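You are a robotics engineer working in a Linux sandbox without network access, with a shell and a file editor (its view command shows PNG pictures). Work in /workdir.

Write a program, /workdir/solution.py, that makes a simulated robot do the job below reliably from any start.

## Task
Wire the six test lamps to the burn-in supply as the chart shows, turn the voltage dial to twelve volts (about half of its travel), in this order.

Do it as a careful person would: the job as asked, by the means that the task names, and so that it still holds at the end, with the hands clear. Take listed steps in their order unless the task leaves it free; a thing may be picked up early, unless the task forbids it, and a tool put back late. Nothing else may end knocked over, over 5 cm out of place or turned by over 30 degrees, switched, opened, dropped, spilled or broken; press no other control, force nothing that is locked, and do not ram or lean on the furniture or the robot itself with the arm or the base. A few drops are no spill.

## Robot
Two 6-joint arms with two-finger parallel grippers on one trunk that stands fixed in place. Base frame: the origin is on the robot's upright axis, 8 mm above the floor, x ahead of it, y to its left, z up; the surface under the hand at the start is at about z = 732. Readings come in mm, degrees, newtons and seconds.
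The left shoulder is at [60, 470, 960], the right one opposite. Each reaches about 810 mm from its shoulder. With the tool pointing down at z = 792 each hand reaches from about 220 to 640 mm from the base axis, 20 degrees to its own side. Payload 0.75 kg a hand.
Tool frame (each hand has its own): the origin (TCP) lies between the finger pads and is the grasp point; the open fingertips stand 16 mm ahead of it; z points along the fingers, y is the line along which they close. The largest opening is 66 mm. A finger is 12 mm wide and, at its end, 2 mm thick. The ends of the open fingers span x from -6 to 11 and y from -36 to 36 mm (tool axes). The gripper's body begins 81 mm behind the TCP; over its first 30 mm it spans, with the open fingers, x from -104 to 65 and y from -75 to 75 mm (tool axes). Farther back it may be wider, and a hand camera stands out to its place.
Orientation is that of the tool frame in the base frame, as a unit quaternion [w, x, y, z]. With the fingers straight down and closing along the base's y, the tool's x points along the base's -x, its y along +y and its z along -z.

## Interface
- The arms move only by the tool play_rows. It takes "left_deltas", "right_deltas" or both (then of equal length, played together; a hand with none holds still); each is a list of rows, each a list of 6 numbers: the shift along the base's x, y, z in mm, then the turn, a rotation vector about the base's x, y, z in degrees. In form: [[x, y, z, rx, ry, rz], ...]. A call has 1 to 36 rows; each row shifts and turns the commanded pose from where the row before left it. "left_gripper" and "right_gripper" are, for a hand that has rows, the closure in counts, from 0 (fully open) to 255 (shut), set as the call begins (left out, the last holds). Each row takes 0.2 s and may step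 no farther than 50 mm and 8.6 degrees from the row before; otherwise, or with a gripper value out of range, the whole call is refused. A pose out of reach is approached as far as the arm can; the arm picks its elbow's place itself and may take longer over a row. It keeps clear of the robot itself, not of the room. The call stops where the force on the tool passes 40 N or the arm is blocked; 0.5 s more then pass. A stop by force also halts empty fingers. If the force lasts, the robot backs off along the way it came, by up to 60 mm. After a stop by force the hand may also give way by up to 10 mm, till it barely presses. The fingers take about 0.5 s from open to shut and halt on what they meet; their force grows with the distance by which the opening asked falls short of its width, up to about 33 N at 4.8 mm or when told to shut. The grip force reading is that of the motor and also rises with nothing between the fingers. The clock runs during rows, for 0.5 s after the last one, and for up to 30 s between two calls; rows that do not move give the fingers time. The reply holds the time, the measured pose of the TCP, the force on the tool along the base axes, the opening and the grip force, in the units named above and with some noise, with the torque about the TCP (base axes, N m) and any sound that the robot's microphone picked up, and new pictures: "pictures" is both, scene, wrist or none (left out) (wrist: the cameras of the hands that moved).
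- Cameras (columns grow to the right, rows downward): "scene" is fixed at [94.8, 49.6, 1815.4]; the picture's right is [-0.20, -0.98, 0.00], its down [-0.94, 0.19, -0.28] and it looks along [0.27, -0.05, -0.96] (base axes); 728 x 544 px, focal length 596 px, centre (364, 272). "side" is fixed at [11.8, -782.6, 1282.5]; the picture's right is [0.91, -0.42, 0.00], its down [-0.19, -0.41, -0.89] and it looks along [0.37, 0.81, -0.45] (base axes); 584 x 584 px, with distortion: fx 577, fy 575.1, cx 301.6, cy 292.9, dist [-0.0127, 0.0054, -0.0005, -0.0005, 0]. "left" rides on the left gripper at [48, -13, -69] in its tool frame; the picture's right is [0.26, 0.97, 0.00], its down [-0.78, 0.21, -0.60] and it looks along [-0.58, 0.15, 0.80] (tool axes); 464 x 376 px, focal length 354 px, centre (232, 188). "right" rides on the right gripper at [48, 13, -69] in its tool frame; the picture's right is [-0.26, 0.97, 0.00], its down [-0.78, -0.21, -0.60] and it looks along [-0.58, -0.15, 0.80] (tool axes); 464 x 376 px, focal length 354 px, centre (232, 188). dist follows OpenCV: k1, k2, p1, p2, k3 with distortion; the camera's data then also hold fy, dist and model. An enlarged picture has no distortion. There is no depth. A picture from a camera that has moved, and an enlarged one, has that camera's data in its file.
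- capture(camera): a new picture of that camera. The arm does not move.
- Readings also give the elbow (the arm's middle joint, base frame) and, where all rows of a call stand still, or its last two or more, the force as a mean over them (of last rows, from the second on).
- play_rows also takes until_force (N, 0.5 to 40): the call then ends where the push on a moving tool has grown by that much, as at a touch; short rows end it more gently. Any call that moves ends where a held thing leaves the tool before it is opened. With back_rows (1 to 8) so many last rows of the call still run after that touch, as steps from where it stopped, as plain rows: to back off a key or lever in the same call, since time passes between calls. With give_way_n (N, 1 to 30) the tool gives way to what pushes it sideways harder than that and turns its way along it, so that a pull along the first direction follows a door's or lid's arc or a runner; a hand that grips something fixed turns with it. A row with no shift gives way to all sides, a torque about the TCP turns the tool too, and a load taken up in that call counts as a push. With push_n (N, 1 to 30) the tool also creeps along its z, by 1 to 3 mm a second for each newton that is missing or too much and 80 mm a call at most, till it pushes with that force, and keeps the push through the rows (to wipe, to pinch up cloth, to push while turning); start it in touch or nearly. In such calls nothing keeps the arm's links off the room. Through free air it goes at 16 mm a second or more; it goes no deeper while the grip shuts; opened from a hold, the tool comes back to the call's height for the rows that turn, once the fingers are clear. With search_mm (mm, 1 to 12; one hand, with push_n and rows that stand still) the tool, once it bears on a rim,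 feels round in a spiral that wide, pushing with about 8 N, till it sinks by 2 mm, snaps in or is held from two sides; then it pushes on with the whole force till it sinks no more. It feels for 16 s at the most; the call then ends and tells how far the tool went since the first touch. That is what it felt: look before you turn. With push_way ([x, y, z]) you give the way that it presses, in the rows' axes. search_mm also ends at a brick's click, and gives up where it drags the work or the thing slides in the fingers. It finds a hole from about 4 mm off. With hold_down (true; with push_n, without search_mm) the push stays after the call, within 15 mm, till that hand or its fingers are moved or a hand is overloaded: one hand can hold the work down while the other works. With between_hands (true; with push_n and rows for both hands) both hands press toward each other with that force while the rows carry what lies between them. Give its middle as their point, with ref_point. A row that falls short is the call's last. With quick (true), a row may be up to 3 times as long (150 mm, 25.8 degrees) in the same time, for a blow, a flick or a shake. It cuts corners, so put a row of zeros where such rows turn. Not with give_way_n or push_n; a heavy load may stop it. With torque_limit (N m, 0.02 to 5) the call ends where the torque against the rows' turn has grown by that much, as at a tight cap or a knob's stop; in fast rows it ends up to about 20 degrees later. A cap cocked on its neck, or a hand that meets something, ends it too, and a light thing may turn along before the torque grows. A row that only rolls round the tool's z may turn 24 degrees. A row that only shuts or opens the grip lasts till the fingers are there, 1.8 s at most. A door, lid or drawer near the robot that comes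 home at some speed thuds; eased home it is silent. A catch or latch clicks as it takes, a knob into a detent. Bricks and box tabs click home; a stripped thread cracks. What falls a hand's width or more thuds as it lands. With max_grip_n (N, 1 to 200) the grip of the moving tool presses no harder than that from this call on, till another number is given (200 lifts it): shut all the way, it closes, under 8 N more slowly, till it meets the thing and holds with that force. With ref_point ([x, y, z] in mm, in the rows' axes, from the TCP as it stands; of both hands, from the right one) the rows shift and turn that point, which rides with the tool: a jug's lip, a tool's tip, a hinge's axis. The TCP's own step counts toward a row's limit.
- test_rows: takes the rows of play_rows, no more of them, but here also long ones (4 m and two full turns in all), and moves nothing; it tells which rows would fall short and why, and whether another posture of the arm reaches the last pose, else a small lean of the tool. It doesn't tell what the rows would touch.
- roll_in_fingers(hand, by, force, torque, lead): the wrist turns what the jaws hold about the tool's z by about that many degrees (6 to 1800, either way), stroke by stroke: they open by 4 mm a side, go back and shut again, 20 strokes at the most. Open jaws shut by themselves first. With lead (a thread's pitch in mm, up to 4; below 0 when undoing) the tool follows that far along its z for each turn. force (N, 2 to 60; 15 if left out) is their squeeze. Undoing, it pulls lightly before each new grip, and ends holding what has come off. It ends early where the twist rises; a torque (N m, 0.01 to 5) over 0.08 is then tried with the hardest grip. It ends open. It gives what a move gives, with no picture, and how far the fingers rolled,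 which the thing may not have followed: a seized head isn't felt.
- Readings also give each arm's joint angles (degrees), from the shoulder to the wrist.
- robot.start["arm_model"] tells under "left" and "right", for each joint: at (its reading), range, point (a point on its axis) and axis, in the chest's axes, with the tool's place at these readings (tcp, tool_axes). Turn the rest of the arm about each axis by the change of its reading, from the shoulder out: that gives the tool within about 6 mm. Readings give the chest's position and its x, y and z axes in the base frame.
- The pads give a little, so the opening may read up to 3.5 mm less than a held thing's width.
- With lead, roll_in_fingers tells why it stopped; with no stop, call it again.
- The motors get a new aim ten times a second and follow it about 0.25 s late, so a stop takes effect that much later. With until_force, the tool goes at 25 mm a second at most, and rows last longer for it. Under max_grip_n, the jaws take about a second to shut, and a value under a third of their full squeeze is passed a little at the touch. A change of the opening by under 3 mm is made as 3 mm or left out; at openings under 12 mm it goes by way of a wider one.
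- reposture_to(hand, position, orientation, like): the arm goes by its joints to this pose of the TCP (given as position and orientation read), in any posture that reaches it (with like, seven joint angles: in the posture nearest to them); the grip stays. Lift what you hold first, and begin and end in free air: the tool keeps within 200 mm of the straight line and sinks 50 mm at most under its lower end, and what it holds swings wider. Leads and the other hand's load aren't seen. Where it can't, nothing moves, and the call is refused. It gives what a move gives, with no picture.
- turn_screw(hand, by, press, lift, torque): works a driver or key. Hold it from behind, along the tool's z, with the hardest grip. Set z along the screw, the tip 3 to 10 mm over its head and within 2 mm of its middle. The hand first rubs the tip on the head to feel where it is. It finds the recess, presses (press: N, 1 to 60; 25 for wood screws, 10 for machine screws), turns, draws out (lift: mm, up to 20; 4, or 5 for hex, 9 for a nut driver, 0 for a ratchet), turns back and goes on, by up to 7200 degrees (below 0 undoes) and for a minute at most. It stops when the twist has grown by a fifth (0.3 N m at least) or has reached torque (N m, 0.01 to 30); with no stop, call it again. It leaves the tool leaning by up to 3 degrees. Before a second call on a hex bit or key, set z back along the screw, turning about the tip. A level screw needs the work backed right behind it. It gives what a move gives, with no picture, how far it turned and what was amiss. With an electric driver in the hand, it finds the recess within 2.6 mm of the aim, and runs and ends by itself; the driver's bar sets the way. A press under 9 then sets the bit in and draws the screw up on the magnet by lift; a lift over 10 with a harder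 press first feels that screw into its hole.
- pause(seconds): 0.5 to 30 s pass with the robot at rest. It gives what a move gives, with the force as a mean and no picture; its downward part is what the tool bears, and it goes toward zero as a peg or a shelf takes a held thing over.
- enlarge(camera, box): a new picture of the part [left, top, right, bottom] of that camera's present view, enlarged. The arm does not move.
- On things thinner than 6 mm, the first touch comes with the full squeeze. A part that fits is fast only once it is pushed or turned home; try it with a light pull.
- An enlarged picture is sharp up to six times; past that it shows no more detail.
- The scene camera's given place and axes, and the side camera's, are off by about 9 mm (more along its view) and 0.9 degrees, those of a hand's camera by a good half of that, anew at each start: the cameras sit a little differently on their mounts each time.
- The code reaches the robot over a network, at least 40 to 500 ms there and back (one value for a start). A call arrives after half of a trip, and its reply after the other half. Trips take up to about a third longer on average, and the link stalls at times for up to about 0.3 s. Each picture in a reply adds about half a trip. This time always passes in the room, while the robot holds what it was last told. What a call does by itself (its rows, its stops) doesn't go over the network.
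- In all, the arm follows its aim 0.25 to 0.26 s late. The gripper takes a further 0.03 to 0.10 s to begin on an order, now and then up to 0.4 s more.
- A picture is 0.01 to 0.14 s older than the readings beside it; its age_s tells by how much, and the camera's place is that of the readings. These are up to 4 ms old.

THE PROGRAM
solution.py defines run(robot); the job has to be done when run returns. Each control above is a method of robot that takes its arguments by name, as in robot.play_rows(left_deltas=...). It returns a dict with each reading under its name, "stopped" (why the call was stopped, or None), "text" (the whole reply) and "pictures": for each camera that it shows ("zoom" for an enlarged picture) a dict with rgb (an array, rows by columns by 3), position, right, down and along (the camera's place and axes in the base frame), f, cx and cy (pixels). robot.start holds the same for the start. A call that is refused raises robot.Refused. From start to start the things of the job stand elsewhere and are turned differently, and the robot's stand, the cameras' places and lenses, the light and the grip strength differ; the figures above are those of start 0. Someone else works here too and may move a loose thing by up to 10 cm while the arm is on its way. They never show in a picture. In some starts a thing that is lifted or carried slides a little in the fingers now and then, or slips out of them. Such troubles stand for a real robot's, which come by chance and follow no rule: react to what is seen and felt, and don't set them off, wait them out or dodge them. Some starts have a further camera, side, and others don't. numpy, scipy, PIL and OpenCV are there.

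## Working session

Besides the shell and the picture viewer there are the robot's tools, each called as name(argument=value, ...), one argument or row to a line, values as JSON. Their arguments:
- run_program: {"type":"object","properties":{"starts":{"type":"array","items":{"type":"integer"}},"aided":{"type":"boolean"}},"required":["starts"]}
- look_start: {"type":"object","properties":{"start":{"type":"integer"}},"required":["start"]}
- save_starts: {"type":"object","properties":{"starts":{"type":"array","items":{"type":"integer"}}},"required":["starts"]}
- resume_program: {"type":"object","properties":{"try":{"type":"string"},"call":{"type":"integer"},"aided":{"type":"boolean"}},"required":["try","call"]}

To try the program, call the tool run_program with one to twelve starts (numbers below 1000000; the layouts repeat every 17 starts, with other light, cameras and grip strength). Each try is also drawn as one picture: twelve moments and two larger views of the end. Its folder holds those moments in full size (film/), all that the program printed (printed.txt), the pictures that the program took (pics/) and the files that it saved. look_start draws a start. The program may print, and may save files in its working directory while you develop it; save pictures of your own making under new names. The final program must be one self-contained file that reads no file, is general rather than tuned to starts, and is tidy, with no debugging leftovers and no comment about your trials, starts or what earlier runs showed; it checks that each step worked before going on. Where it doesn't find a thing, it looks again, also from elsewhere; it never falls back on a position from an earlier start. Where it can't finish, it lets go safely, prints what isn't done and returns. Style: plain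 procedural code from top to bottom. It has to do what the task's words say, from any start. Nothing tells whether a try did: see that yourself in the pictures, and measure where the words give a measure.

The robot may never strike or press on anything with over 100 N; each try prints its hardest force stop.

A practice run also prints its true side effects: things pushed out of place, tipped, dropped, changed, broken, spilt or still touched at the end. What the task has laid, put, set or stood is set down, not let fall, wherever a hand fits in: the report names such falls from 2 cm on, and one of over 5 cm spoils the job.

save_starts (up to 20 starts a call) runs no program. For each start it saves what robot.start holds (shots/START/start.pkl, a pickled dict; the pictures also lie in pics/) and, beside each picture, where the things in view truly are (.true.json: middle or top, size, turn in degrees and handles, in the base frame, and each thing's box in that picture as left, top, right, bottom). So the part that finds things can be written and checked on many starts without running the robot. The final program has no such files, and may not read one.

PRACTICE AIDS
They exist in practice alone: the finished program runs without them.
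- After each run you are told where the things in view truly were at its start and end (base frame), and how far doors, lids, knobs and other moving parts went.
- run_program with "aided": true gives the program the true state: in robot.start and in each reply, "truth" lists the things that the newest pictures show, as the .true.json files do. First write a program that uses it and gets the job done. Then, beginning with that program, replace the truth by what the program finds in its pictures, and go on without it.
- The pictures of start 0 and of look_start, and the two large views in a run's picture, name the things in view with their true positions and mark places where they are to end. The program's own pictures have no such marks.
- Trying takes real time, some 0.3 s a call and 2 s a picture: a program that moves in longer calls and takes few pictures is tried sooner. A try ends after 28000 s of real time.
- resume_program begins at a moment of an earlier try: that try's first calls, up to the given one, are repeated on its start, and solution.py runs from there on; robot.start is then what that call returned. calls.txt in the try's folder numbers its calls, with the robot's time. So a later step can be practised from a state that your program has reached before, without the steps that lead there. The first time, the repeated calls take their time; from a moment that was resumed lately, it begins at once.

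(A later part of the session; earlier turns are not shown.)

```bash
cd /workdir && cat src/c_rig.py src/d_plug.py
```

```text
# ---------------------------------------------------------------- fitting edges

# How far all edges of one kind may seem shifted together, as the light plays on their rounding.
EDGE_DOUBT = {"socket": .3, "band foot": .1, "band top": .4, "face foot": .8, "face side": .8,
              "band side": .6, "top": .6, "finger": .02}


def edge(point, tangent, bright, kind):
    """A bit of an edge: where it is, how it runs, its brighter side, and its kind's number."""
    return [*point, *tangent, *bright, list(EDGE_DOUBT).index(kind)]


def rig_edges(eye):
    """The edges of the rig that show well from this place."""
    edges = []
    foot = FACE_FOOT - ramp(np.arctan2(eye[2] - SOCKET_Z, -eye[0]), .6, .2)
    for middle, half in FACES:
        facing = unit(np.array([0, middle, SOCKET_Z]) - eye)[0] > .12
        for y in middle + np.linspace(3 - half, half - 3, int(half / 2.5)):
            if eye[2] > (115 if facing else 500):
                edges.append(edge((0, y, BAND_TOP), Y, Z + X, "band top"))
            if facing:
                edges += [edge((0, y, BAND_FOOT), Y, -Z, "band foot"), edge((0, y, foot), Y, Z, "face foot")]
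        for side in (-1, 1) if facing else ():
            y = middle + side * half
            outward = side * unit(np.array([0, y, SOCKET_Z]) - eye)[1]
            if outward > .05:
                edges += [edge((0, y, z), Z, -side * Y, "face side") for z in range(9, 55, 5)]
            elif outward < -.1:
                edges += [edge((0, y, z), Z, side * Y, "band side") for z in range(61, 84, 3)]
    for y in SOCKET_Y.values():
        centre = np.array([0, y, SOCKET_Z])
        if unit(centre - eye)[0] > .12:
            for axes in spin(0, np.arange(12) * np.pi / 6):
                edges.append(edge(centre + SOCKET_RADIUS * axes[1], axes[2], axes[1], "socket"))
    if eye[2] > 500:
        edges += [edge((99.5, y, BOX_TOP - .5), Y, -X, "top") for y in range(-130, 131, 8)]
    if eye[2] > 160:
        edges += [edge((x, side * 139.5, BOX_TOP - .5), X, -side * Y, "top")
                  for x in range(6, 95, 4) for side in (-1, 1) if eye[2] > 500 or side * eye[1] < 130]
    return np.array(edges).reshape(-1, 10)


def finger_outline(side, opening):
    """A finger as its own camera sees it: the tip's far and near corner, and the edges that leave them."""
    return (np.array([-5.1, side * opening / 2, 0]), np.array([-.39, side * .11, -1]),
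            np.array([5.1, side * (opening / 2 + 1.5), 0]), np.array([.19, side * .46, -1]))


def finger_edges(opening):
    edges = []
    for side in (-1, 1):
        far, far_way, near, near_way = finger_outline(side, opening)
        edges += [edge(far + along * X, X, -side * Y, "finger") for along in np.linspace(1.5, 8.5, 10)]
        for along in np.linspace(2, 22, 14):
            edges.append(edge(far + along * far_way, far_way, -side * Y, "finger"))
            edges.append(edge(near + along * near_way, near_way, X, "finger"))
    return np.array(edges)


def find_edges(view, image, edges, reach):
    """Looks across each edge for the step in brightness, within this many mm.

    Gives the edges found, their offsets in pixels, and how these grow as the edges shift.
    """
    pixels = project(view, edges[:, :3])
    local = transform(inv(view.pose), edges[:, :3])
    shown = (local[:, 2] > 30) & (sample(view.clear, pixels) > .99)
    edges, pixels, local = edges[shown], pixels[shown], local[shown]
    across = unit(project(view, edges[:, :3] + .1 * edges[:, 3:6]) - pixels)[:, ::-1] * [-1, 1]
    brightward = project(view, edges[:, :3] + .1 * edges[:, 6:9]) - pixels
    across *= np.sign((brightward * across).sum(1, keepdims=True))
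    slopes = np.c_[across, -(across * local[:, :2]).sum(1) / local[:, 2]] @ view.pose[:3, :3].T
    slopes *= view.focal / local[:, 2:]
    scale = norm(slopes, axis=1, keepdims=True)
    span = np.maximum(reach * scale, 2.)
    share = np.linspace(-1, 1, int(min(4 * span.max(initial=4), 160)) | 1)
    steps = share * span
    line = pixels[:, None] + steps[..., None] * across[:, None]
    bright, dark = sample(image, line + across[:, None]), sample(image, line - across[:, None])
    rise = (bright - dark) * (sample(view.clear, line - 2 * across[:, None]) > .99)
    best = (rise / (bright + dark + 40) * (1 - .4 * share ** 2)).argmax(1, keepdims=True)
    weights = np.maximum(rise - .5 * np.take_along_axis(rise, best, 1), 0)
    weights *= np.abs(steps - np.take_along_axis(steps, best, 1)) < 3.5
    offsets = (weights * steps).sum(1) / (weights.sum(1) + 1e-6)
    found, margin = pixels + offsets[:, None] * across, np.clip(1.2 * scale, 2, 6) * across
    bright, dark = sample(image, found + margin), sample(image, found - margin)
    good = (bright > 1.35 * dark + 6) & (bright > 35) & (np.abs(share[best[:, 0]]) < 1)
    return edges[good], offsets[good], slopes[good]


def fit_camera(views, edges, pivot, spread, reaches, channel=0):
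    """Moves the camera of these views till the edges lie on their pictures.

    `spread` is how far it may be off, in mm at the pivot and in radians. The result has the pose,
    its covariance as a shift and turn about the pivot, and how many edges agree with it.
    """
    images = [blurred(view.rgb[..., channel], .8) for view in views]
    doubts = np.array(list(EDGE_DOUBT.values()))
    prior = np.diag(np.r_[np.repeat(spread, 3), doubts] ** -2.)
    pose, total = views[0].pose, np.zeros(len(prior))
    for reach in reaches:
        parts = [find_edges(reposed(view, pose), image, edges, reach) for view, image in zip(views, images)]
        found, offsets, slopes = map(np.concatenate, zip(*parts))
        kinds = np.eye(len(doubts))[found[:, 9].astype(int)] * norm(slopes, axis=1, keepdims=True)
        design = np.c_[-slopes, np.cross(slopes, found[:, :3] - pivot), kinds]
        noise = np.hypot(.3, kinds @ (.08 + .4 * doubts))
        change = np.zeros(len(prior))
        for softness in (6 * reach, 3 * reach, 1.5 * reach, 2.5):
            weights = .25 / (noise * (1 + ((offsets - design @ change) / (noise * softness)) ** 2)) ** 2
            normal = design.T @ (design * weights[:, None]) + prior
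            change = np.linalg.solve(normal, design.T @ (weights * offsets) - prior @ total)
        pose = frame(pivot + change[:3], turn(change[3:6])) @ frame(-pivot) @ pose
        pivot = pivot + change[:3]
        total[:6] += change[:6]
    return SimpleNamespace(pose=pose, pivot=pivot, covariance=inv(normal)[:6, :6], found=len(found),
                           bias=np.where(kinds.any(0), change[6:], np.nan),  #DEV
                           agreeing=int((np.abs(offsets - design @ change) < 2.5 * noise).sum()))


def is_sound(fit):
    return fit.agreeing > max(50, .65 * fit.found)


# ---------------------------------------------------------------- finding the rig

def find_supply(view):
    """The supply's white top with its red switch, in a view in the base frame: score, x, y and turn."""
    xs, ys = np.arange(250, 850, 2.), np.arange(-350, 350, 2.)
    points = grid(xs, ys, [USUAL_HEIGHT + BOX_TOP]).reshape(len(xs), -1, 3)
    plan = sample(view.rgb, project(view, points)).astype(np.float32)
    white = ramp(plan.min(2) / (np.percentile(plan.min(2), 97) + 1), .55, .8)
    red = ramp((plan[..., 0] - plan[..., 1:].max(2)) / (plan[..., 0] + 10), .1, .3)
    patch = grid(range(-70, 71, 2), range(-160, 161, 2), [0]).reshape(71, 161, 3)
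    matches = []
    for yaw in np.radians(np.arange(-15, 15.1, 1.5)):
        local = (patch @ spin(2, yaw))[..., :2]
        off_top = (np.abs(local) - [50, 140]).max(2)
        off_switch = (np.abs(local - [-3, 8]) - [10, 7]).max(2)
        score = sum(weight * cv2.filter2D(image, -1, area / area.sum()) for weight, image, area in (
            (1, white, off_top < 0), (-1, white, np.abs(off_top - 6) < 6),
            (.3, red, off_switch < 0), (-.9, red, np.abs(off_switch - 12) < 8)))
        i, j = np.unravel_index(score.argmax(), score.shape)
        matches.append((score[i, j], xs[i] - 50 * np.cos(yaw), ys[j] - 50 * np.sin(yaw), yaw))
    return max(matches)


def likely_turns(view, count=6):
    """Poses of a hand camera, turned by up to 12 degrees, in which its picture looks most like the rig."""
    rgb = blurred(view.rgb, 1.5)
    light = np.log(rgb[..., 0] + 15)
    mat = ramp(rgb[..., 0] / (rgb[..., 1] + 1), .7, .45) * ramp(rgb[..., 1], 25, 50)
    turns = grid(np.linspace(-.21, .21, 31), np.linspace(-.21, .21, 31), np.linspace(-.18, .18, 7))
    poses = view.pose @ frame(rotation=turn(turns))
    ys = np.concatenate([middle + np.arange(10 - half, half - 5, 14) for middle, half in FACES])

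    def along_row(image, x, z, places=ys):
        local = transform(inv(poses), grid([x], places, [z]))
        return sample(image, project(reposed(view, frame()), local))

    band_top, band_foot = along_row(light, 0, 79), along_row(light, 0, 65)
    top = ramp(along_row(light, 8, 91) - band_top, 0, .6) * (band_top > 2.5)
    face = ramp(along_row(light, 0, 51) - band_foot, 0, .4) * (band_foot > 2.5) * (1 - along_row(mat, 0, 51))
    foot = along_row(mat, -6, -2) * (1 - along_row(mat, 0, 13)) * ramp(along_row(light, 0, 13), 3.9, 4.2)
    score = (top * face + face * foot + top * face * foot + .3 * (top + face + foot)).sum(1)
    gaps = np.outer([-1, 1], [153, 247, 342, 435]).ravel()
    score *= 1 + 1.5 * along_row(mat, 0, 7, gaps).sum(1) / (score.max() + 1e-6)
    best = []
    for _ in range(count):
        best.append(score.argmax())
        score[norm((turns - turns[best[-1]])[:, :2], axis=1) < .035] = -1
    return poses[best]


def hide_fingers(arm, view):
    """Marks an arm's fingers in a view of its own camera."""
    for side in (-1, 1):
        far, far_way, near, near_way = finger_outline(side, arm.width - 1.5)
        hide(reposed(view, camera_mount(arm)), [far, far + 12 * X, far + 70 * far_way, near + 2 * X + 70 * near_way,
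                                                far + 70 * far_way + side * 70 * Y])
    return view


def hand_view(job, arm):
    picture = job.robot.capture(camera=arm.name)["pictures"][arm.name]
    return hide_fingers(arm, make_view(picture, tool_pose(job, arm) @ camera_mount(arm)))


def sighting(fit, joints, slack):
    """A camera fit as an observation for the calibration; `slack` is what the model cannot explain."""
    anchor = inv(fit.pose) @ frame(fit.pivot)
    weights = inv(np.linalg.cholesky(fit.covariance + np.diag(np.repeat(slack, 3) ** 2)))
    return joints, anchor, frame(fit.pivot), weights


def calibrate(job):
    """Finds the bench's pose and the arms' errors that explain all that the hand cameras have seen."""
    seen = [[np.array(column) for column in zip(*arm.sightings)] for arm in job.arms]

    def misfit(unknowns):
        job.bench = job.rough_bench + unknowns[:4] * [20, 20, 12, .03]
        misses = [unknowns]
        for arm, scaled, columns in zip(job.arms, unknowns[4:].reshape(2, -1), seen):
            arm.error = scaled * ERROR_SPREAD
            if arm.finger_fit:
                _, anchor, measured, weights = arm.finger_fit
                misses.append(weights @ difference(camera_mount(arm) @ anchor, measured))
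            if columns:
                joints, anchor, measured, weights = columns
                miss = difference(tool_pose(job, arm, joints) @ camera_mount(arm) @ anchor, measured)
                misses.append((weights @ miss[..., None]).ravel())
        return np.concatenate(misses)

    job.unknowns = least_squares(misfit, job.unknowns, loss="soft_l1", f_scale=2, max_nfev=25, ftol=1e-4).x
    misfit(job.unknowns)


# ---------------------------------------------------------------- seeing plugs

TONES = {"red": (3, -3, 0), "yellow": (2, 2, -4), "green": (0, 5, -5), "blue": (0, -5, 5),
         "white": (3, 0, 0), "black": (0, -2.5, 0)}


def likeness(view, colour):
    """For each pixel, from 0 to 1, how much it looks like a lead of this colour on the teal mat."""
    rgb = blurred(view.rgb, .8)
    mat = (rgb[..., 0] < .55 * rgb[..., 1]) & (np.abs(rgb[..., 2] / (rgb[..., 1] + 1) - 1.1) < .25)
    if mat.mean() > .05:
        rgb[..., 2] *= 1.1 / np.median(rgb[mat][:, 2] / rgb[mat][:, 1])
    red, green, blue = np.moveaxis(rgb / (rgb.max(2, keepdims=True) + 8), 2, 0)
    if colour == "red":
        return ramp(red - np.maximum(1.2 * green, blue), 0, .3)
    if colour == "yellow":
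        return ramp(np.minimum(red, green) - blue, .05, .25)
    if colour == "green":
        return ramp(green - np.maximum(1.3 * red, blue), .03, .22)
    if colour == "blue":
        return ramp(blue - np.maximum(red, green), .17, .32)
    mat_light = cv2.blur(rgb[..., 1] * mat, (151, 151)) + .01 * np.median(rgb[..., 1]) + .01
    light = rgb[..., 1] * (cv2.blur(mat.astype(np.float32), (151, 151)) + .01) / mat_light
    neutral = ramp(np.abs(blue - 1.03 * green), .28, .16) * ramp(red - green, .25, .15)
    if colour == "white":
        return neutral * ramp(red, .4, .65) * ramp(light, .85, 1.1)
    return neutral * np.maximum(ramp(red, .35, .6) * ramp(light, 1.05, .85), ramp(light, .5, .3))


def tone(view, colour):
    """An image in which a plug of this colour stands higher than the mat, the rig and the room."""
    return np.log(blurred(view.rgb, .8) + 25) @ np.float32(TONES[colour])


def plug_outline(eye):
    """Points of a plug's silhouette from this place in its frame, with their outward directions."""
    rounding = 2.5
    corners = grid(*[(-half, half) for half in PLUG_HALF - rounding])
    sideways = unit(np.cross(eye, X))
    axes = np.array([sideways, np.cross(unit(eye), sideways), -unit(eye)])

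    def flat(points):
        local = (points - eye) @ axes.T
        return (local[:, :2] / local[:, 2:] * norm(eye)).astype(np.float32)

    hull = corners[cv2.convexHull(flat(corners), returnPoints=False)[:, 0]]
    points, ways = [], []
    for start, end in zip(hull, np.roll(hull, -1, 0)):
        way = unit(np.cross(end - start, start - eye))
        way *= np.sign(way @ start)
        count = 9 if start[0] != end[0] else 5
        points += list(np.linspace(start, end, count) + rounding * way)
        ways += [way] * count
    points, ways = np.array(points), np.array(ways)
    stubs = flat(grid([-30, -26, -22, -18, 17, 20, 23], [0], [0]))
    free = norm(flat(points + ways)[:, None] - stubs, axis=2).min(1) > 4.2
    points, ways = list(points[free]), list(ways[free])
    for x, side in grid([-17, -19, -21, -23], [-1, 1]):
        point = x * X + side * sideways * np.interp(x, [-24, -14], [3.1, 4.6])
        if cv2.pointPolygonTest(flat(hull), flat(point[None])[0].tolist(), True) < -rounding - 1:
            points.append(point)
            ways.append(side * sideways)
    return np.array(points), np.array(ways)


def outline_match(view, image, poses):
    """For each pose, how well the image falls off across the plug's silhouette (1 at best)."""
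    points, ways = plug_outline(place(inv(poses[0]) @ view.pose))
    shown = sample(view.clear, project(view, transform(poses[0], points + ways))) > .99
    offsets = np.array([-1, 1])[:, None] * [.3, .8, 2.]
    probes = points[shown] + offsets[..., None, None] * ways[shown]
    local = transform(inv(view.pose) @ poses, probes.reshape(-1, 3))
    values = sample(image, local[..., :2] * (view.focal / local[..., 2:]) + view.centre)
    values = values.reshape(len(poses), 2, -1)
    channels = np.atleast_3d(image).shape[2]
    return np.tanh(values[:, 0] - values[:, 1]).clip(-.3).sum(1) / (3 * channels * max(shown.sum(), 12))


def fit_plug(looks, guess, spread, rounds=12):
    """The plug's pose that best fits these (view, image) pairs, and its match in each.

    `spread` is how far the guess may be off along and about the plug's own axes.
    """
    draws = np.random.default_rng(0).standard_normal((rounds, 500, 6))
    draws[:, 0] = 0
    mean, shape = np.zeros(6), np.eye(6)
    for draw in draws:
        trials = mean + draw @ shape.T
        poses = guess @ frame((trials * spread)[:, :3], turn((trials * spread)[:, 3:]))
        matches = np.array([outline_match(view, image, poses) for view, image in looks])
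        best = trials[np.argsort(.006 * (trials ** 2).sum(1) - matches.sum(0))[:30]]
        mean, shape = best.mean(0), np.linalg.cholesky(np.cov(best.T) + .15 * shape @ shape.T)
    return poses[0], matches[:, 0]


def plug_template(yaw):
    """Weights for a plan at 2 mm a pixel that favour a plug with this heading."""
    along, across, _ = (grid(range(-34, 35, 2), range(-34, 35, 2), [0]) @ spin(2, yaw)).T.reshape(3, 35, 35)
    off_body = np.maximum(np.abs(along) - 13, np.abs(across) - 5.5)
    off_boot = np.maximum(np.abs(along + 23) - 9, np.abs(across) - 1.8)
    around = (off_body > 4) & (off_body < 9) & (off_boot > 3)
    pin = (np.abs(along - 25) < 7) & (np.abs(across) < 3)
    return sum(weight * area / area.sum()
               for weight, area in ((1, off_body < 0), (.2, off_boot < 0), (-1, around), (-.2, pin)))


def spot_plugs(view, image):
    """Plugs that lie on the bench, as (match, pose), from a view and its likeness to their colour."""
    xs, ys = np.arange(-320, 60, 2.), np.arange(-710, 710, 2.)
    plan = sample(image * view.clear, project(view, grid(xs, ys, [8]).reshape(len(xs), -1, 3)))
    plan[xs > -3] = 0
    solid = cv2.blur(plan, (5, 5)) - cv2.blur(plan, (25, 25))
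    solid *= (xs[:, None] > BENCH_FRONT - 3) & (np.abs(ys) < BENCH_SIDE - 6)
    yaws = np.radians(np.arange(0, 360, 10))
    templates, plugs = [plug_template(yaw) for yaw in yaws], []
    for _ in range(6):
        row, column = np.unravel_index(solid.argmax(), solid.shape)
        if solid[row, column] < .5:
            break
        window = plan[row - 30:row + 31, column - 30:column + 31]
        scores = np.array([cv2.filter2D(window, -1, template)[20:41, 20:41] for template in templates])
        k, i, j = np.unravel_index(scores.argmax(), scores.shape)
        x, y = xs[row + i - 10], ys[column + j - 10]
        solid[row - 8:row + 9, column - 8:column + 9] = 0
        if scores[k, i, j] > .5:
            solid[np.hypot(xs[:, None] - x, ys - y) < 20] = 0
            guess = frame((x, y, PLUG_HALF[2]), spin(2, yaws[k]))
            pose, match = fit_plug([(view, 2 * image)], guess, [2, 1.5, 0, 0, 0, .1], rounds=5)
            plugs.append(((match[0] + scores[k, i, j]) / 2, pose))
    return plugs
```

```bash
cd /workdir && cat src/e_start.py src/f_plan.py
```

```text
# ---------------------------------------------------------------- getting to know the place

def make_job(robot):
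    arms = [make_arm(robot.start, "left", 1), make_arm(robot.start, "right", -1)]
    return SimpleNamespace(robot=robot, reply=robot.start, arms=arms, bench=np.zeros(4), rough_bench=None,
                           unknowns=np.zeros(4 + 2 * len(ERROR_SPREAD)), scene_pose=None, sounds="",
                           wired={}, ends=[], cover={}, lies_on={}, draws=dict.fromkeys(CHART, 0),
                           setbacks=dict.fromkeys(SOCKET_Y, 0))


def park(job, arms):
    """Lifts these arms and folds them back, out of the scene camera's way."""
    for step in (45, 25, 15):
        paths = []
        for arm in arms:
            rest = inverse_kinematics(arm, frame((30, arm.side * 170, 1060), attitude(-90 * arm.side, 0)))
            lifted = kinematics(arm, arm.joints)
            lifted[2, 3] = max(lifted[2, 3], job.bench[2] + 130)
            path = route(arm, arm.joints, inverse_kinematics(arm, lifted), step)
            paths.append((arm, path + route(arm, path[-1], rest, step)))
        if not play(job, paths):
            return


def scene_view(job):
    picture = job.robot.capture(camera="scene")["pictures"]["scene"]
    return make_view(picture, reported_pose(picture) if job.scene_pose is None else job.scene_pose)


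def locate_rig(job):
    """Finds the rig with the scene camera, and that camera's true pose from the rig."""
    view = scene_view(job)
    score, x, y, yaw = find_supply(view)
    reported, view.pose = view.pose, inv(frame((x, y, USUAL_HEIGHT), spin(2, yaw))) @ view.pose
    parts = [enlarge(job, "scene", view, grid([-20, 120], [y - 165, y + 165], [0, 90])) for y in (290, 0, -290)]
    edges = rig_edges(place(view.pose))
    fits = []
    for chosen in (edges, edges[edges[:, 2] >= BAND_TOP]):
        rough = fit_camera(parts, chosen, np.array([50, 0, BOX_TOP]), (15, .012), (10, 7, 5, 3))
        fits += [fit_camera([reposed(part, shifted(rough.pose, shift * X)) for part in parts], edges, rough.pivot,
                            (15, .008), (2, 2, 2)) for shift in (-4, 0, 4)]
    fit = max(fits, key=lambda fit: fit.agreeing * ramp((reported @ inv(fit.pose))[2, 2], .995, .999))
    note('scene', score, fit.agreeing, fit.found, np.degrees(np.arccos((reported @ inv(fit.pose))[2, 2])))  #DEV
    if score < .6 or not is_sound(fit):
        return False
    bench = reported @ inv(fit.pose)
    job.scene_pose = fit.pose
    job.bench = job.rough_bench = np.r_[place(bench), heading(bench)]
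    return True


def track_rig(views, pivot):
    return fit_camera(views, rig_edges(place(views[0].pose)), pivot, (8, .03), (6, 4, 3, 2, 1.5, 1.5))


def search_rig(view, pivot):
    """Fits a hand camera to the rig when its pose may be far off."""
    edges = rig_edges(place(view.pose))
    fits = [fit_camera([reposed(view, pose)], edges, pivot, (15, .06), (12, 10, 8, 5, 3, 2, 1.5))
            for pose in (view.pose, *likely_turns(view))]
    best = max(fits, key=lambda fit: fit.agreeing * (1.15 if fit is fits[0] else 1))
    return track_rig([reposed(view, best.pose)], best.pivot)


def calibrate_arms(job):
    """Shows the rig to both hand cameras from several sides."""
    views = {arm.name: [] for arm in job.arms}
    for x, y, z, yaw, tilt in ((-170, 130, 185, -15, 15), (-140, 220, 140, 0, 10), (-110, 350, 80, -45, 20),
                               (-60, 260, 60, 0, 12), (-100, 200, 70, 45, 25), (-90, 120, 60, -10, 35)):
        paths = []
        for arm in job.arms:
            poses = frame((x, arm.side * y + job.bench[1] * -.5, z),
                          attitude(arm.side * yaw, tilt - np.array([0, 8, 16, 24])))
            pose = poses[np.minimum(comfort(joints_for(job, arm, poses)), 5).argmax()]
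            paths.append((arm, path_through(job, arm, [pose])))
        play(job, paths)
        for arm in job.arms:
            view = hand_view(job, arm)
            fit = search_rig(view, place(tool_pose(job, arm)))
            views[arm.name].append(view)
            note('cal', arm.name, fit.agreeing, fit.found, difference(view.pose, fit.pose) * D6)  #DEV
            if is_sound(fit):
                arm.sightings.append(sighting(fit, arm.joints, (.4, .002)))
        calibrate(job)
    for arm in job.arms:
        own = reposed(views[arm.name][0], arm.mount)
        own.rgb, own.clear = np.max([view.rgb for view in views[arm.name]], 0), np.ones_like(own.clear)
        fit = fit_camera([own], finger_edges(arm.width), np.zeros(3), (6, .01), (12, 10, 7, 4, 2, 1, 1), 1)
        note('fingers', fit.agreeing, difference(camera_mount(arm), fit.pose) * D6)  #DEV
        if is_sound(fit):
            arm.finger_fit = sighting(fit, None, (.15, .008))
    calibrate(job)
    note('bench', job.bench * [1, 1, 1, 57.3], [arm.error[:6] * 57.3 for arm in job.arms])  #DEV
    return all(len(arm.sightings) >= 4 for arm in job.arms)


# ---------------------------------------------------------------- planning

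PICK_OPENING = 23.
STANDOFF = 26.
# The upper front corner of the plate that bears the arms, with a margin, in the base frame.
STAND = np.array([190., 600., 840.])


def finger_points(side, opening):
    return np.array([(x, side * (opening / 2 + y), -up) for up in (0, 10, 20, 32, 48, 66)
                     for x in (-5.1 - .39 * up, 5.1 + .33 * up) for y in (.1 * up, 1.5 + .42 * up)])


def hand_points(opening):
    """Points on the hand's surface: fingers, rail, housing, bracket, camera and wrist."""
    return np.vstack([finger_points(-1, opening), finger_points(1, opening),
                      grid([-28, -3, 22], np.linspace(-76, 76, 7), [-89, -113]),
                      grid([-42, 15], [-30, 0, 30], [-113, -152]), grid([-117, -90, -63], [-24, 0, 24], [-111, -155]),
                      grid([27, 63], [-35, 0, 35], [-86, -109]), grid([-30, 30], [-35, 35], [-216])])


def box_distance(points, low, high):
    beyond = np.maximum(low - points, points - high)
    return norm(np.maximum(beyond, 0), axis=-1) + np.minimum(beyond.max(-1), 0)


def clearance(job, poses, opening=PICK_OPENING):
    """For each pose of the tool, the room between the hand and the rig, the wired plugs or the robot's stand."""
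    local = hand_points(opening)
    points = transform(poses, local)
    holders = np.array([middle for middle, _ in FACES[1:]])
    at_holder = points - holders[np.abs(points[..., 1:2] - holders).argmin(-1)][..., None] * Y
    lamp_radius = np.interp(points[..., 2], [103, 135], [15, 26])
    gaps = [box_distance(points, [0, -140, -50], [100, 140, BOX_TOP]),
            box_distance(at_holder, [0, -33, -50], [66, 33, BOX_TOP]),
            np.maximum(np.hypot(points[..., 0] - 33, at_holder[..., 1]) - lamp_radius, points[..., 2] - 141) - 2,
            box_distance(transform(bench_pose(job), points), -STAND, STAND),
            np.where(local[:, 2] < -60, points[..., 2] - 10, 100)]
    gaps += [box_distance(points, [-45, SOCKET_Y[name] - 7, 38], [0, SOCKET_Y[name] + 7, 52]) for name in job.wired]
    return np.min(gaps, 0).min(-1)


def strain(job, arm, poses, opening=PICK_OPENING):
    """A cost for each pose of the tool: nought if it is easy, infinite if it is out of reach or collides."""
    ease = comfort(joints_for(job, arm, poses))
    room = np.zeros(ease.shape)
    room[ease > 0] = clearance(job, poses[ease > 0], opening)
    return np.where(room > 2, 10 * ramp(ease, 18, 0) ** 2 + 8 * ramp(room, 9, 2), np.inf)


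def socket_pose(name, gap, roll=0.):
    """A plug's pose with its pin this far before a socket."""
    return frame((-PIN_END - gap, SOCKET_Y[name], SOCKET_Z), spin(0, np.radians(roll)))


def grip_pose(tilt, back, rise=0.):
    """The tool in a plug's frame, with the fingers crossing its axis this far behind its middle."""
    angle = np.radians(tilt)
    depth = 5.3 - rise - 5.1 * np.abs(np.sin(angle))
    return frame(np.stack([depth * np.tan(angle) - back, 0 * depth, -depth], -1), attitude(0, tilt))


def raised(pose):
    """The tool's pose for travelling, above the leads and away from the rig."""
    return frame(np.maximum(np.minimum(place(pose), [-70, 999, 999]), [-999, -999, 80]), pose[..., :3, :3])


def covered(job, points, colours):
    """How much of the leads of these colours the last survey showed at these points."""
    plan = np.max([job.cover[colour] for colour in colours], 0)
    sights = points - place(job.scene_pose)
    level = points - sights * (points[..., 2:] - PLAN_Z) / sights[..., 2:]
    return sample(plan, level[..., 1::-1] - [PLAN_Y[0], PLAN_X[0]])


def crowding(job, end, points):
    """The share of each set of points that is covered by leads other than this one."""
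    return covered(job, points, [colour for colour in CHART if colour != end.colour]).mean(-1)


def plug_distance(job, end, points):
    """How near each set of points comes to a loose plug of another lead."""
    gaps = [box_distance(transform(inv(other.plug), points), -PLUG_HALF - 6 * X, PLUG_HALF + 6 * X)
            for other in job.ends if other.colour != end.colour]
    return np.min([np.full(points.shape[:-1], 999), *gaps], (0, -1))


def insertion_costs(job, arm, name, grips):
    """For each grip, the cost of its easiest way into a socket, and the roll about the pin for it.

    A nearly straight elbow is avoided: its friction reads as a force that stops the push.
    """
    rolls = arm.side * np.array([0, -8, -16, -24, -32, 10, 20])
    seated = socket_pose(name, -11, rolls) @ grips[..., None, :, :]
    elbows = np.degrees(joints_for(job, arm, seated)[..., 2])
    costs = strain(job, arm, seated) + strain(job, arm, shifted(seated, -(STANDOFF + 11) * X))
    costs += .25 * np.abs(rolls) + 10 * ramp(elbows, 62, 30)
    return costs.min(-1), rolls[costs.argmin(-1)]


def grasp_options(job, arm, end, backs):
    """Ways for an arm to take a loose plug, each with its grip, its roll about the plug and a cost.

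    The fingers stay above a cable that lies beside the plug, and shun other plugs and a cable that
    lies across it. After a setback the costs are shuffled, so that the next try differs from the last.
    """
    tilts, backs = grid(range(10, 56, 5), backs).T
    rolls = np.array([0, -7, 7, -14, 14, -21, 21, -28, 28, -35, 35])[:, None]
    beside = grid(range(-6, 7, 2), [-13, -11, -9, 9, 11, 13], [-3]) + place(grip_pose(tilts, backs))[:, None] * X
    across = grid(range(-14, 9, 2), [-3, 0, 3], [7]) - backs[:, None, None] * X
    hemmed = ramp(crowding(job, end, transform(end.plug, beside)), .01, .06)
    crossed = ramp(crowding(job, end, transform(end.plug, across)), .02, .15)
    blocked = ramp(plug_distance(job, end, transform(end.plug, beside)), 2, -1)
    grips = grip_pose(tilts, backs, 3.6 * hemmed)
    tools = end.plug @ frame(rotation=spin(0, np.radians(rolls))) @ grips
    costs = strain(job, arm, tools) + strain(job, arm, raised(tools)) + .4 * np.abs(rolls)
    costs += 15 * ramp(np.degrees(joints_for(job, arm, raised(tools))[..., 2]), 45, 20)
    costs += .15 * np.abs(tilts - 18) + .8 * np.abs(backs - 5) + hemmed * (4 + .3 * tilts) + 40 * crossed + 50 * blocked
    costs += 5 * job.setbacks[end.socket] * np.random.default_rng(job.setbacks[end.socket]).random(len(tilts))
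    return SimpleNamespace(grips=grips, rolls=rolls[costs.argmin(0), 0], costs=costs.min(0))


def cheapest(plans):
    return min(plans, key=lambda plan: plan.cost)


def plan_wiring(job, end):
    """The best way to take a loose plug straight to its socket; its cost is infinite if there is none."""
    plans = []
    for arm in job.arms:
        options = grasp_options(job, arm, end, [5, 8, 1])
        costs = options.costs + insertion_costs(job, arm, end.socket, options.grips)[0]
        best = costs.argmin()
        plans.append(SimpleNamespace(cost=costs[best], arm=arm, end=end, spot=None,
                                     grip=options.grips[best], roll=options.rolls[best]))
    return cheapest(plans)


# The patch of bench that a plug and the fingers beside it need, in the plug's frame.
FOOTPRINT = grid(range(-20, 25, 3), range(-15, 16, 3), [0])


def spot_costs(job, end, spots):
    """How unfit these poses are for a plug to lie in, next to the other leads."""
    points = transform(spots, FOOTPRINT)
    return 120 * crowding(job, end, points) + 30 * ramp(plug_distance(job, end, points), 25, -5) ** 2


def free_spots(job, end):
    """Poses in which this plug could be laid down, with a cost for crowding and for wiring it from there."""
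    x, y, yaw = grid(range(-185, -100, 20), range(-520, 521, 20), range(-90, 91, 30)).T
    spots = frame(np.c_[x, y, np.full(len(x), PLUG_HALF[2])], spin(2, np.radians(yaw)))
    costs = spot_costs(job, end, spots) + .02 * np.abs(y - SOCKET_Y[end.socket]) + .1 * np.abs(yaw - 50 * end.side)
    for name in set(CHART[end.colour]) & set(job.wired):
        costs[np.hypot(x, y - SOCKET_Y[name]) > 400] = np.inf
    grips = grip_pose(np.arange(15, 50, 10), 5)
    return spots, costs + np.min([strain(job, arm, spots[:, None] @ grips)
                                  + insertion_costs(job, arm, end.socket, grips)[0] for arm in job.arms], (0, 2))


def outer_spots(job, end):
    """Poses far out for a lamp's plug, in which its whole lead lies on that lamp's half, with their costs.

    The other plug trails straight after the one that is pulled, and should stop before its socket.
    """
    heads = grid(range(-215, -34, 10), end.side * np.arange(500, 591, 10), [PLUG_HALF[2]])
    ways = heads - tail_of(job, end)
    spots = frame(heads, spin(2, np.arctan2(ways[:, 1], ways[:, 0])))
    tails = spots @ frame(-LEAD_LENGTH * X)
    cable = transform(spots, grid(np.arange(-LEAD_LENGTH, 0, 4), [-8, -4, 0, 4, 8], [0]))
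    costs = spot_costs(job, end, spots) + spot_costs(job, end, tails)
    costs += 150 * crowding(job, end, cable) + 20 * ramp(plug_distance(job, end, cable), 12, -4)
    costs += .3 * np.abs(end.side * tails[:, 1, 3] - np.clip(end.side * SOCKET_Y[CHART[end.colour][1]] - 10, 30, 85))
    costs += 12 * ramp(tails[:, 0, 3], -60, -20) + 12 * ramp(tails[:, 0, 3], -195, -235)
    return spots, costs + .13 * np.abs(heads[:, 0] - end.plug[0, 3]) + 6 * ramp(heads[:, 0], -185, -215)


def plan_laying(job, end, spots, costs):
    """The best way to take a loose plug to one of these spots, which have these costs."""
    plans = []
    for arm in job.arms:
        options = grasp_options(job, arm, end, [5, 9, -2, -8, 20])
        for best in np.argsort(options.costs)[:6]:
            tools = spots @ options.grips[best]
            totals = options.costs[best] + costs + strain(job, arm, tools) + strain(job, arm, raised(tools))
            plans.append(SimpleNamespace(cost=totals.min(), arm=arm, end=end, spot=spots[totals.argmin()],
                                         grip=options.grips[best], roll=options.rolls[best]))
    return cheapest(plans)


def plan_relay(job, end, tug=False):
    """The best way to lay a plug on a free spot; with `tug`, so far off that its lead's other end follows."""
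    spots, costs = free_spots(job, end)
    shifts = place(spots) - place(end.plug)
    if tug:
        costs[end.side * shifts[:, 1] < 70] = np.inf
    return plan_laying(job, end, spots, costs + .03 * norm(shifts, axis=1) + 30 + 20 * tug)


def is_holder(name):
    return name.isalpha()


def other_end(job, end):
    """The other end of the same lead, if it is loose."""
    return next((other for other in job.ends if other.colour == end.colour and other is not end), None)


def tail_of(job, end):
    """Where the other plug of a loose lead lies; if it is hidden, where it would lie with the lead stretched out."""
    other = other_end(job, end)
    return place(other.plug) if other else place(end.plug) - end.side * LEAD_LENGTH * Y


DRAW, SUPPLY, HOLDER, WAIT = range(4)


def stage(job, end):
    """When a loose plug's turn comes.

    Each lead is first drawn over to its lamp's half of the bench, so that no plug has to pass under
    a wired lead. The supply is wired next, and the lamp holders last.
    """
    supply_y = end.side * (tail_of(job, end)[1] if is_holder(end.socket) else -end.plug[1, 3])
    if supply_y < -10 and job.draws[end.colour] < 3 and not set(CHART[end.colour]) & set(job.wired):
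        return DRAW if is_holder(end.socket) else WAIT
    return HOLDER if is_holder(end.socket) else SUPPLY


def hindrance(job, end):
    """How much moving this plug now would upset the others whose turn has come as well.

    It would carry off leads that lie on its own. Once wired, its lead runs out from the socket over
    the others: that covers plugs near its line, and a plug that has to come back across that line
    would wind its lead round this one.
    """
    line, total = SOCKET_Y[end.socket], 0
    for other in job.ends:
        if other.colour != end.colour and stage(job, other) == stage(job, end):
            total += 30 * job.lies_on[other.colour, end.colour]
            if stage(job, end) != DRAW:
                beyond = other.side * (other.plug[1, 3] - line)
                winds = ramp(beyond, -80, -30) * (other.side * (SOCKET_Y[other.socket] - line) < 0)
                total += 50 * winds + 20 * ramp(abs(beyond), 100, 40)
    return total


def plan_for(job, end):
    """The best thing to do with a loose plug."""
    if stage(job, end) == DRAW:
        return plan_laying(job, end, *outer_spots(job, end))
    plan = plan_wiring(job, end)
    return plan if plan.cost < 45 else cheapest([plan, plan_relay(job, end)])


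def plan_next(job):
    """The next thing to do with a loose plug, or None. A plug that might fall off the bench goes early."""
    ranked = []
    for end in job.ends:
        delay = hindrance(job, end) + 6 * job.setbacks[end.socket] ** 2 - 60 * ramp(end.plug[0, 3], -215, -240)
        ranked.append((delay + 200 * stage(job, end), end))
    plans = []
    for delay, end in sorted(ranked, key=lambda entry: entry[0]):
        if plans and cheapest(plans).cost < delay:
            break
        plan = plan_for(job, end)
        if plan.cost > 110 and other_end(job, end):
            plan = cheapest([plan, plan_relay(job, other_end(job, end), tug=True)])
        plan.info = f"{end.colour}{end.socket}{'' if plan.spot is None else '*' + plan.end.socket}:{plan.cost:.0f}/{delay:.0f}"  #DEV
        plan.cost = .5 * plan.cost + delay
        plans.append(plan)
    note('ranks', *[plan.info for plan in plans])  #DEV
    return cheapest(plans) if plans and np.isfinite(cheapest(plans).cost) else None


def plan_look(job, arm, target, bearing, elevation, distance, avoid=None):
    """A pose from which the arm's camera sees a point between its open fingers, about as asked, or None."""
    yaws, tilts, aims, distances = grid(bearing + np.arange(-45, 46, 10), range(0, 51, 10), [-12, 8, 28],
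                                        distance * np.array([1, 1.2, 1.45, 1.75, 2.1, 2.5])).T
    axes, eye = attitude(yaws, tilts), place(camera_mount(arm))
    sights = (axes @ unit(-aims[:, None] * X - eye)[..., None])[..., 0]
    poses = frame(target - distances[:, None] * sights - axes @ eye, axes)
    costs = (((np.degrees(np.arctan2(sights[:, 1], sights[:, 0])) - bearing) / 7) ** 2
             + ((np.degrees(np.arcsin(-sights[:, 2])) - elevation) / 4) ** 2 + 8 * distances / distance)
    to_stand = (transform(bench_pose(job), [target])[0, 0] - STAND[0]) / np.maximum(sights[:, 0], .01)
    over_stand = job.bench[2] + target[2] - to_stand * sights[:, 2] > STAND[2] + 10
    usable = np.flatnonzero(over_stand & (poses[:, 2, 3] > 63) & (comfort(joints_for(job, arm, poses)) > 0))
    usable = usable[np.argsort(costs[usable])[:400]]
    costs = costs[usable] + strain(job, arm, poses[usable], 66)
    for pose in poses[usable[np.argsort(costs)[:np.isfinite(costs).sum()]]]:
        if avoid is None or norm(transform(pose, hand_points(66))[:, None] - avoid, axis=2).min() > 55:
            return pose
    return None
```

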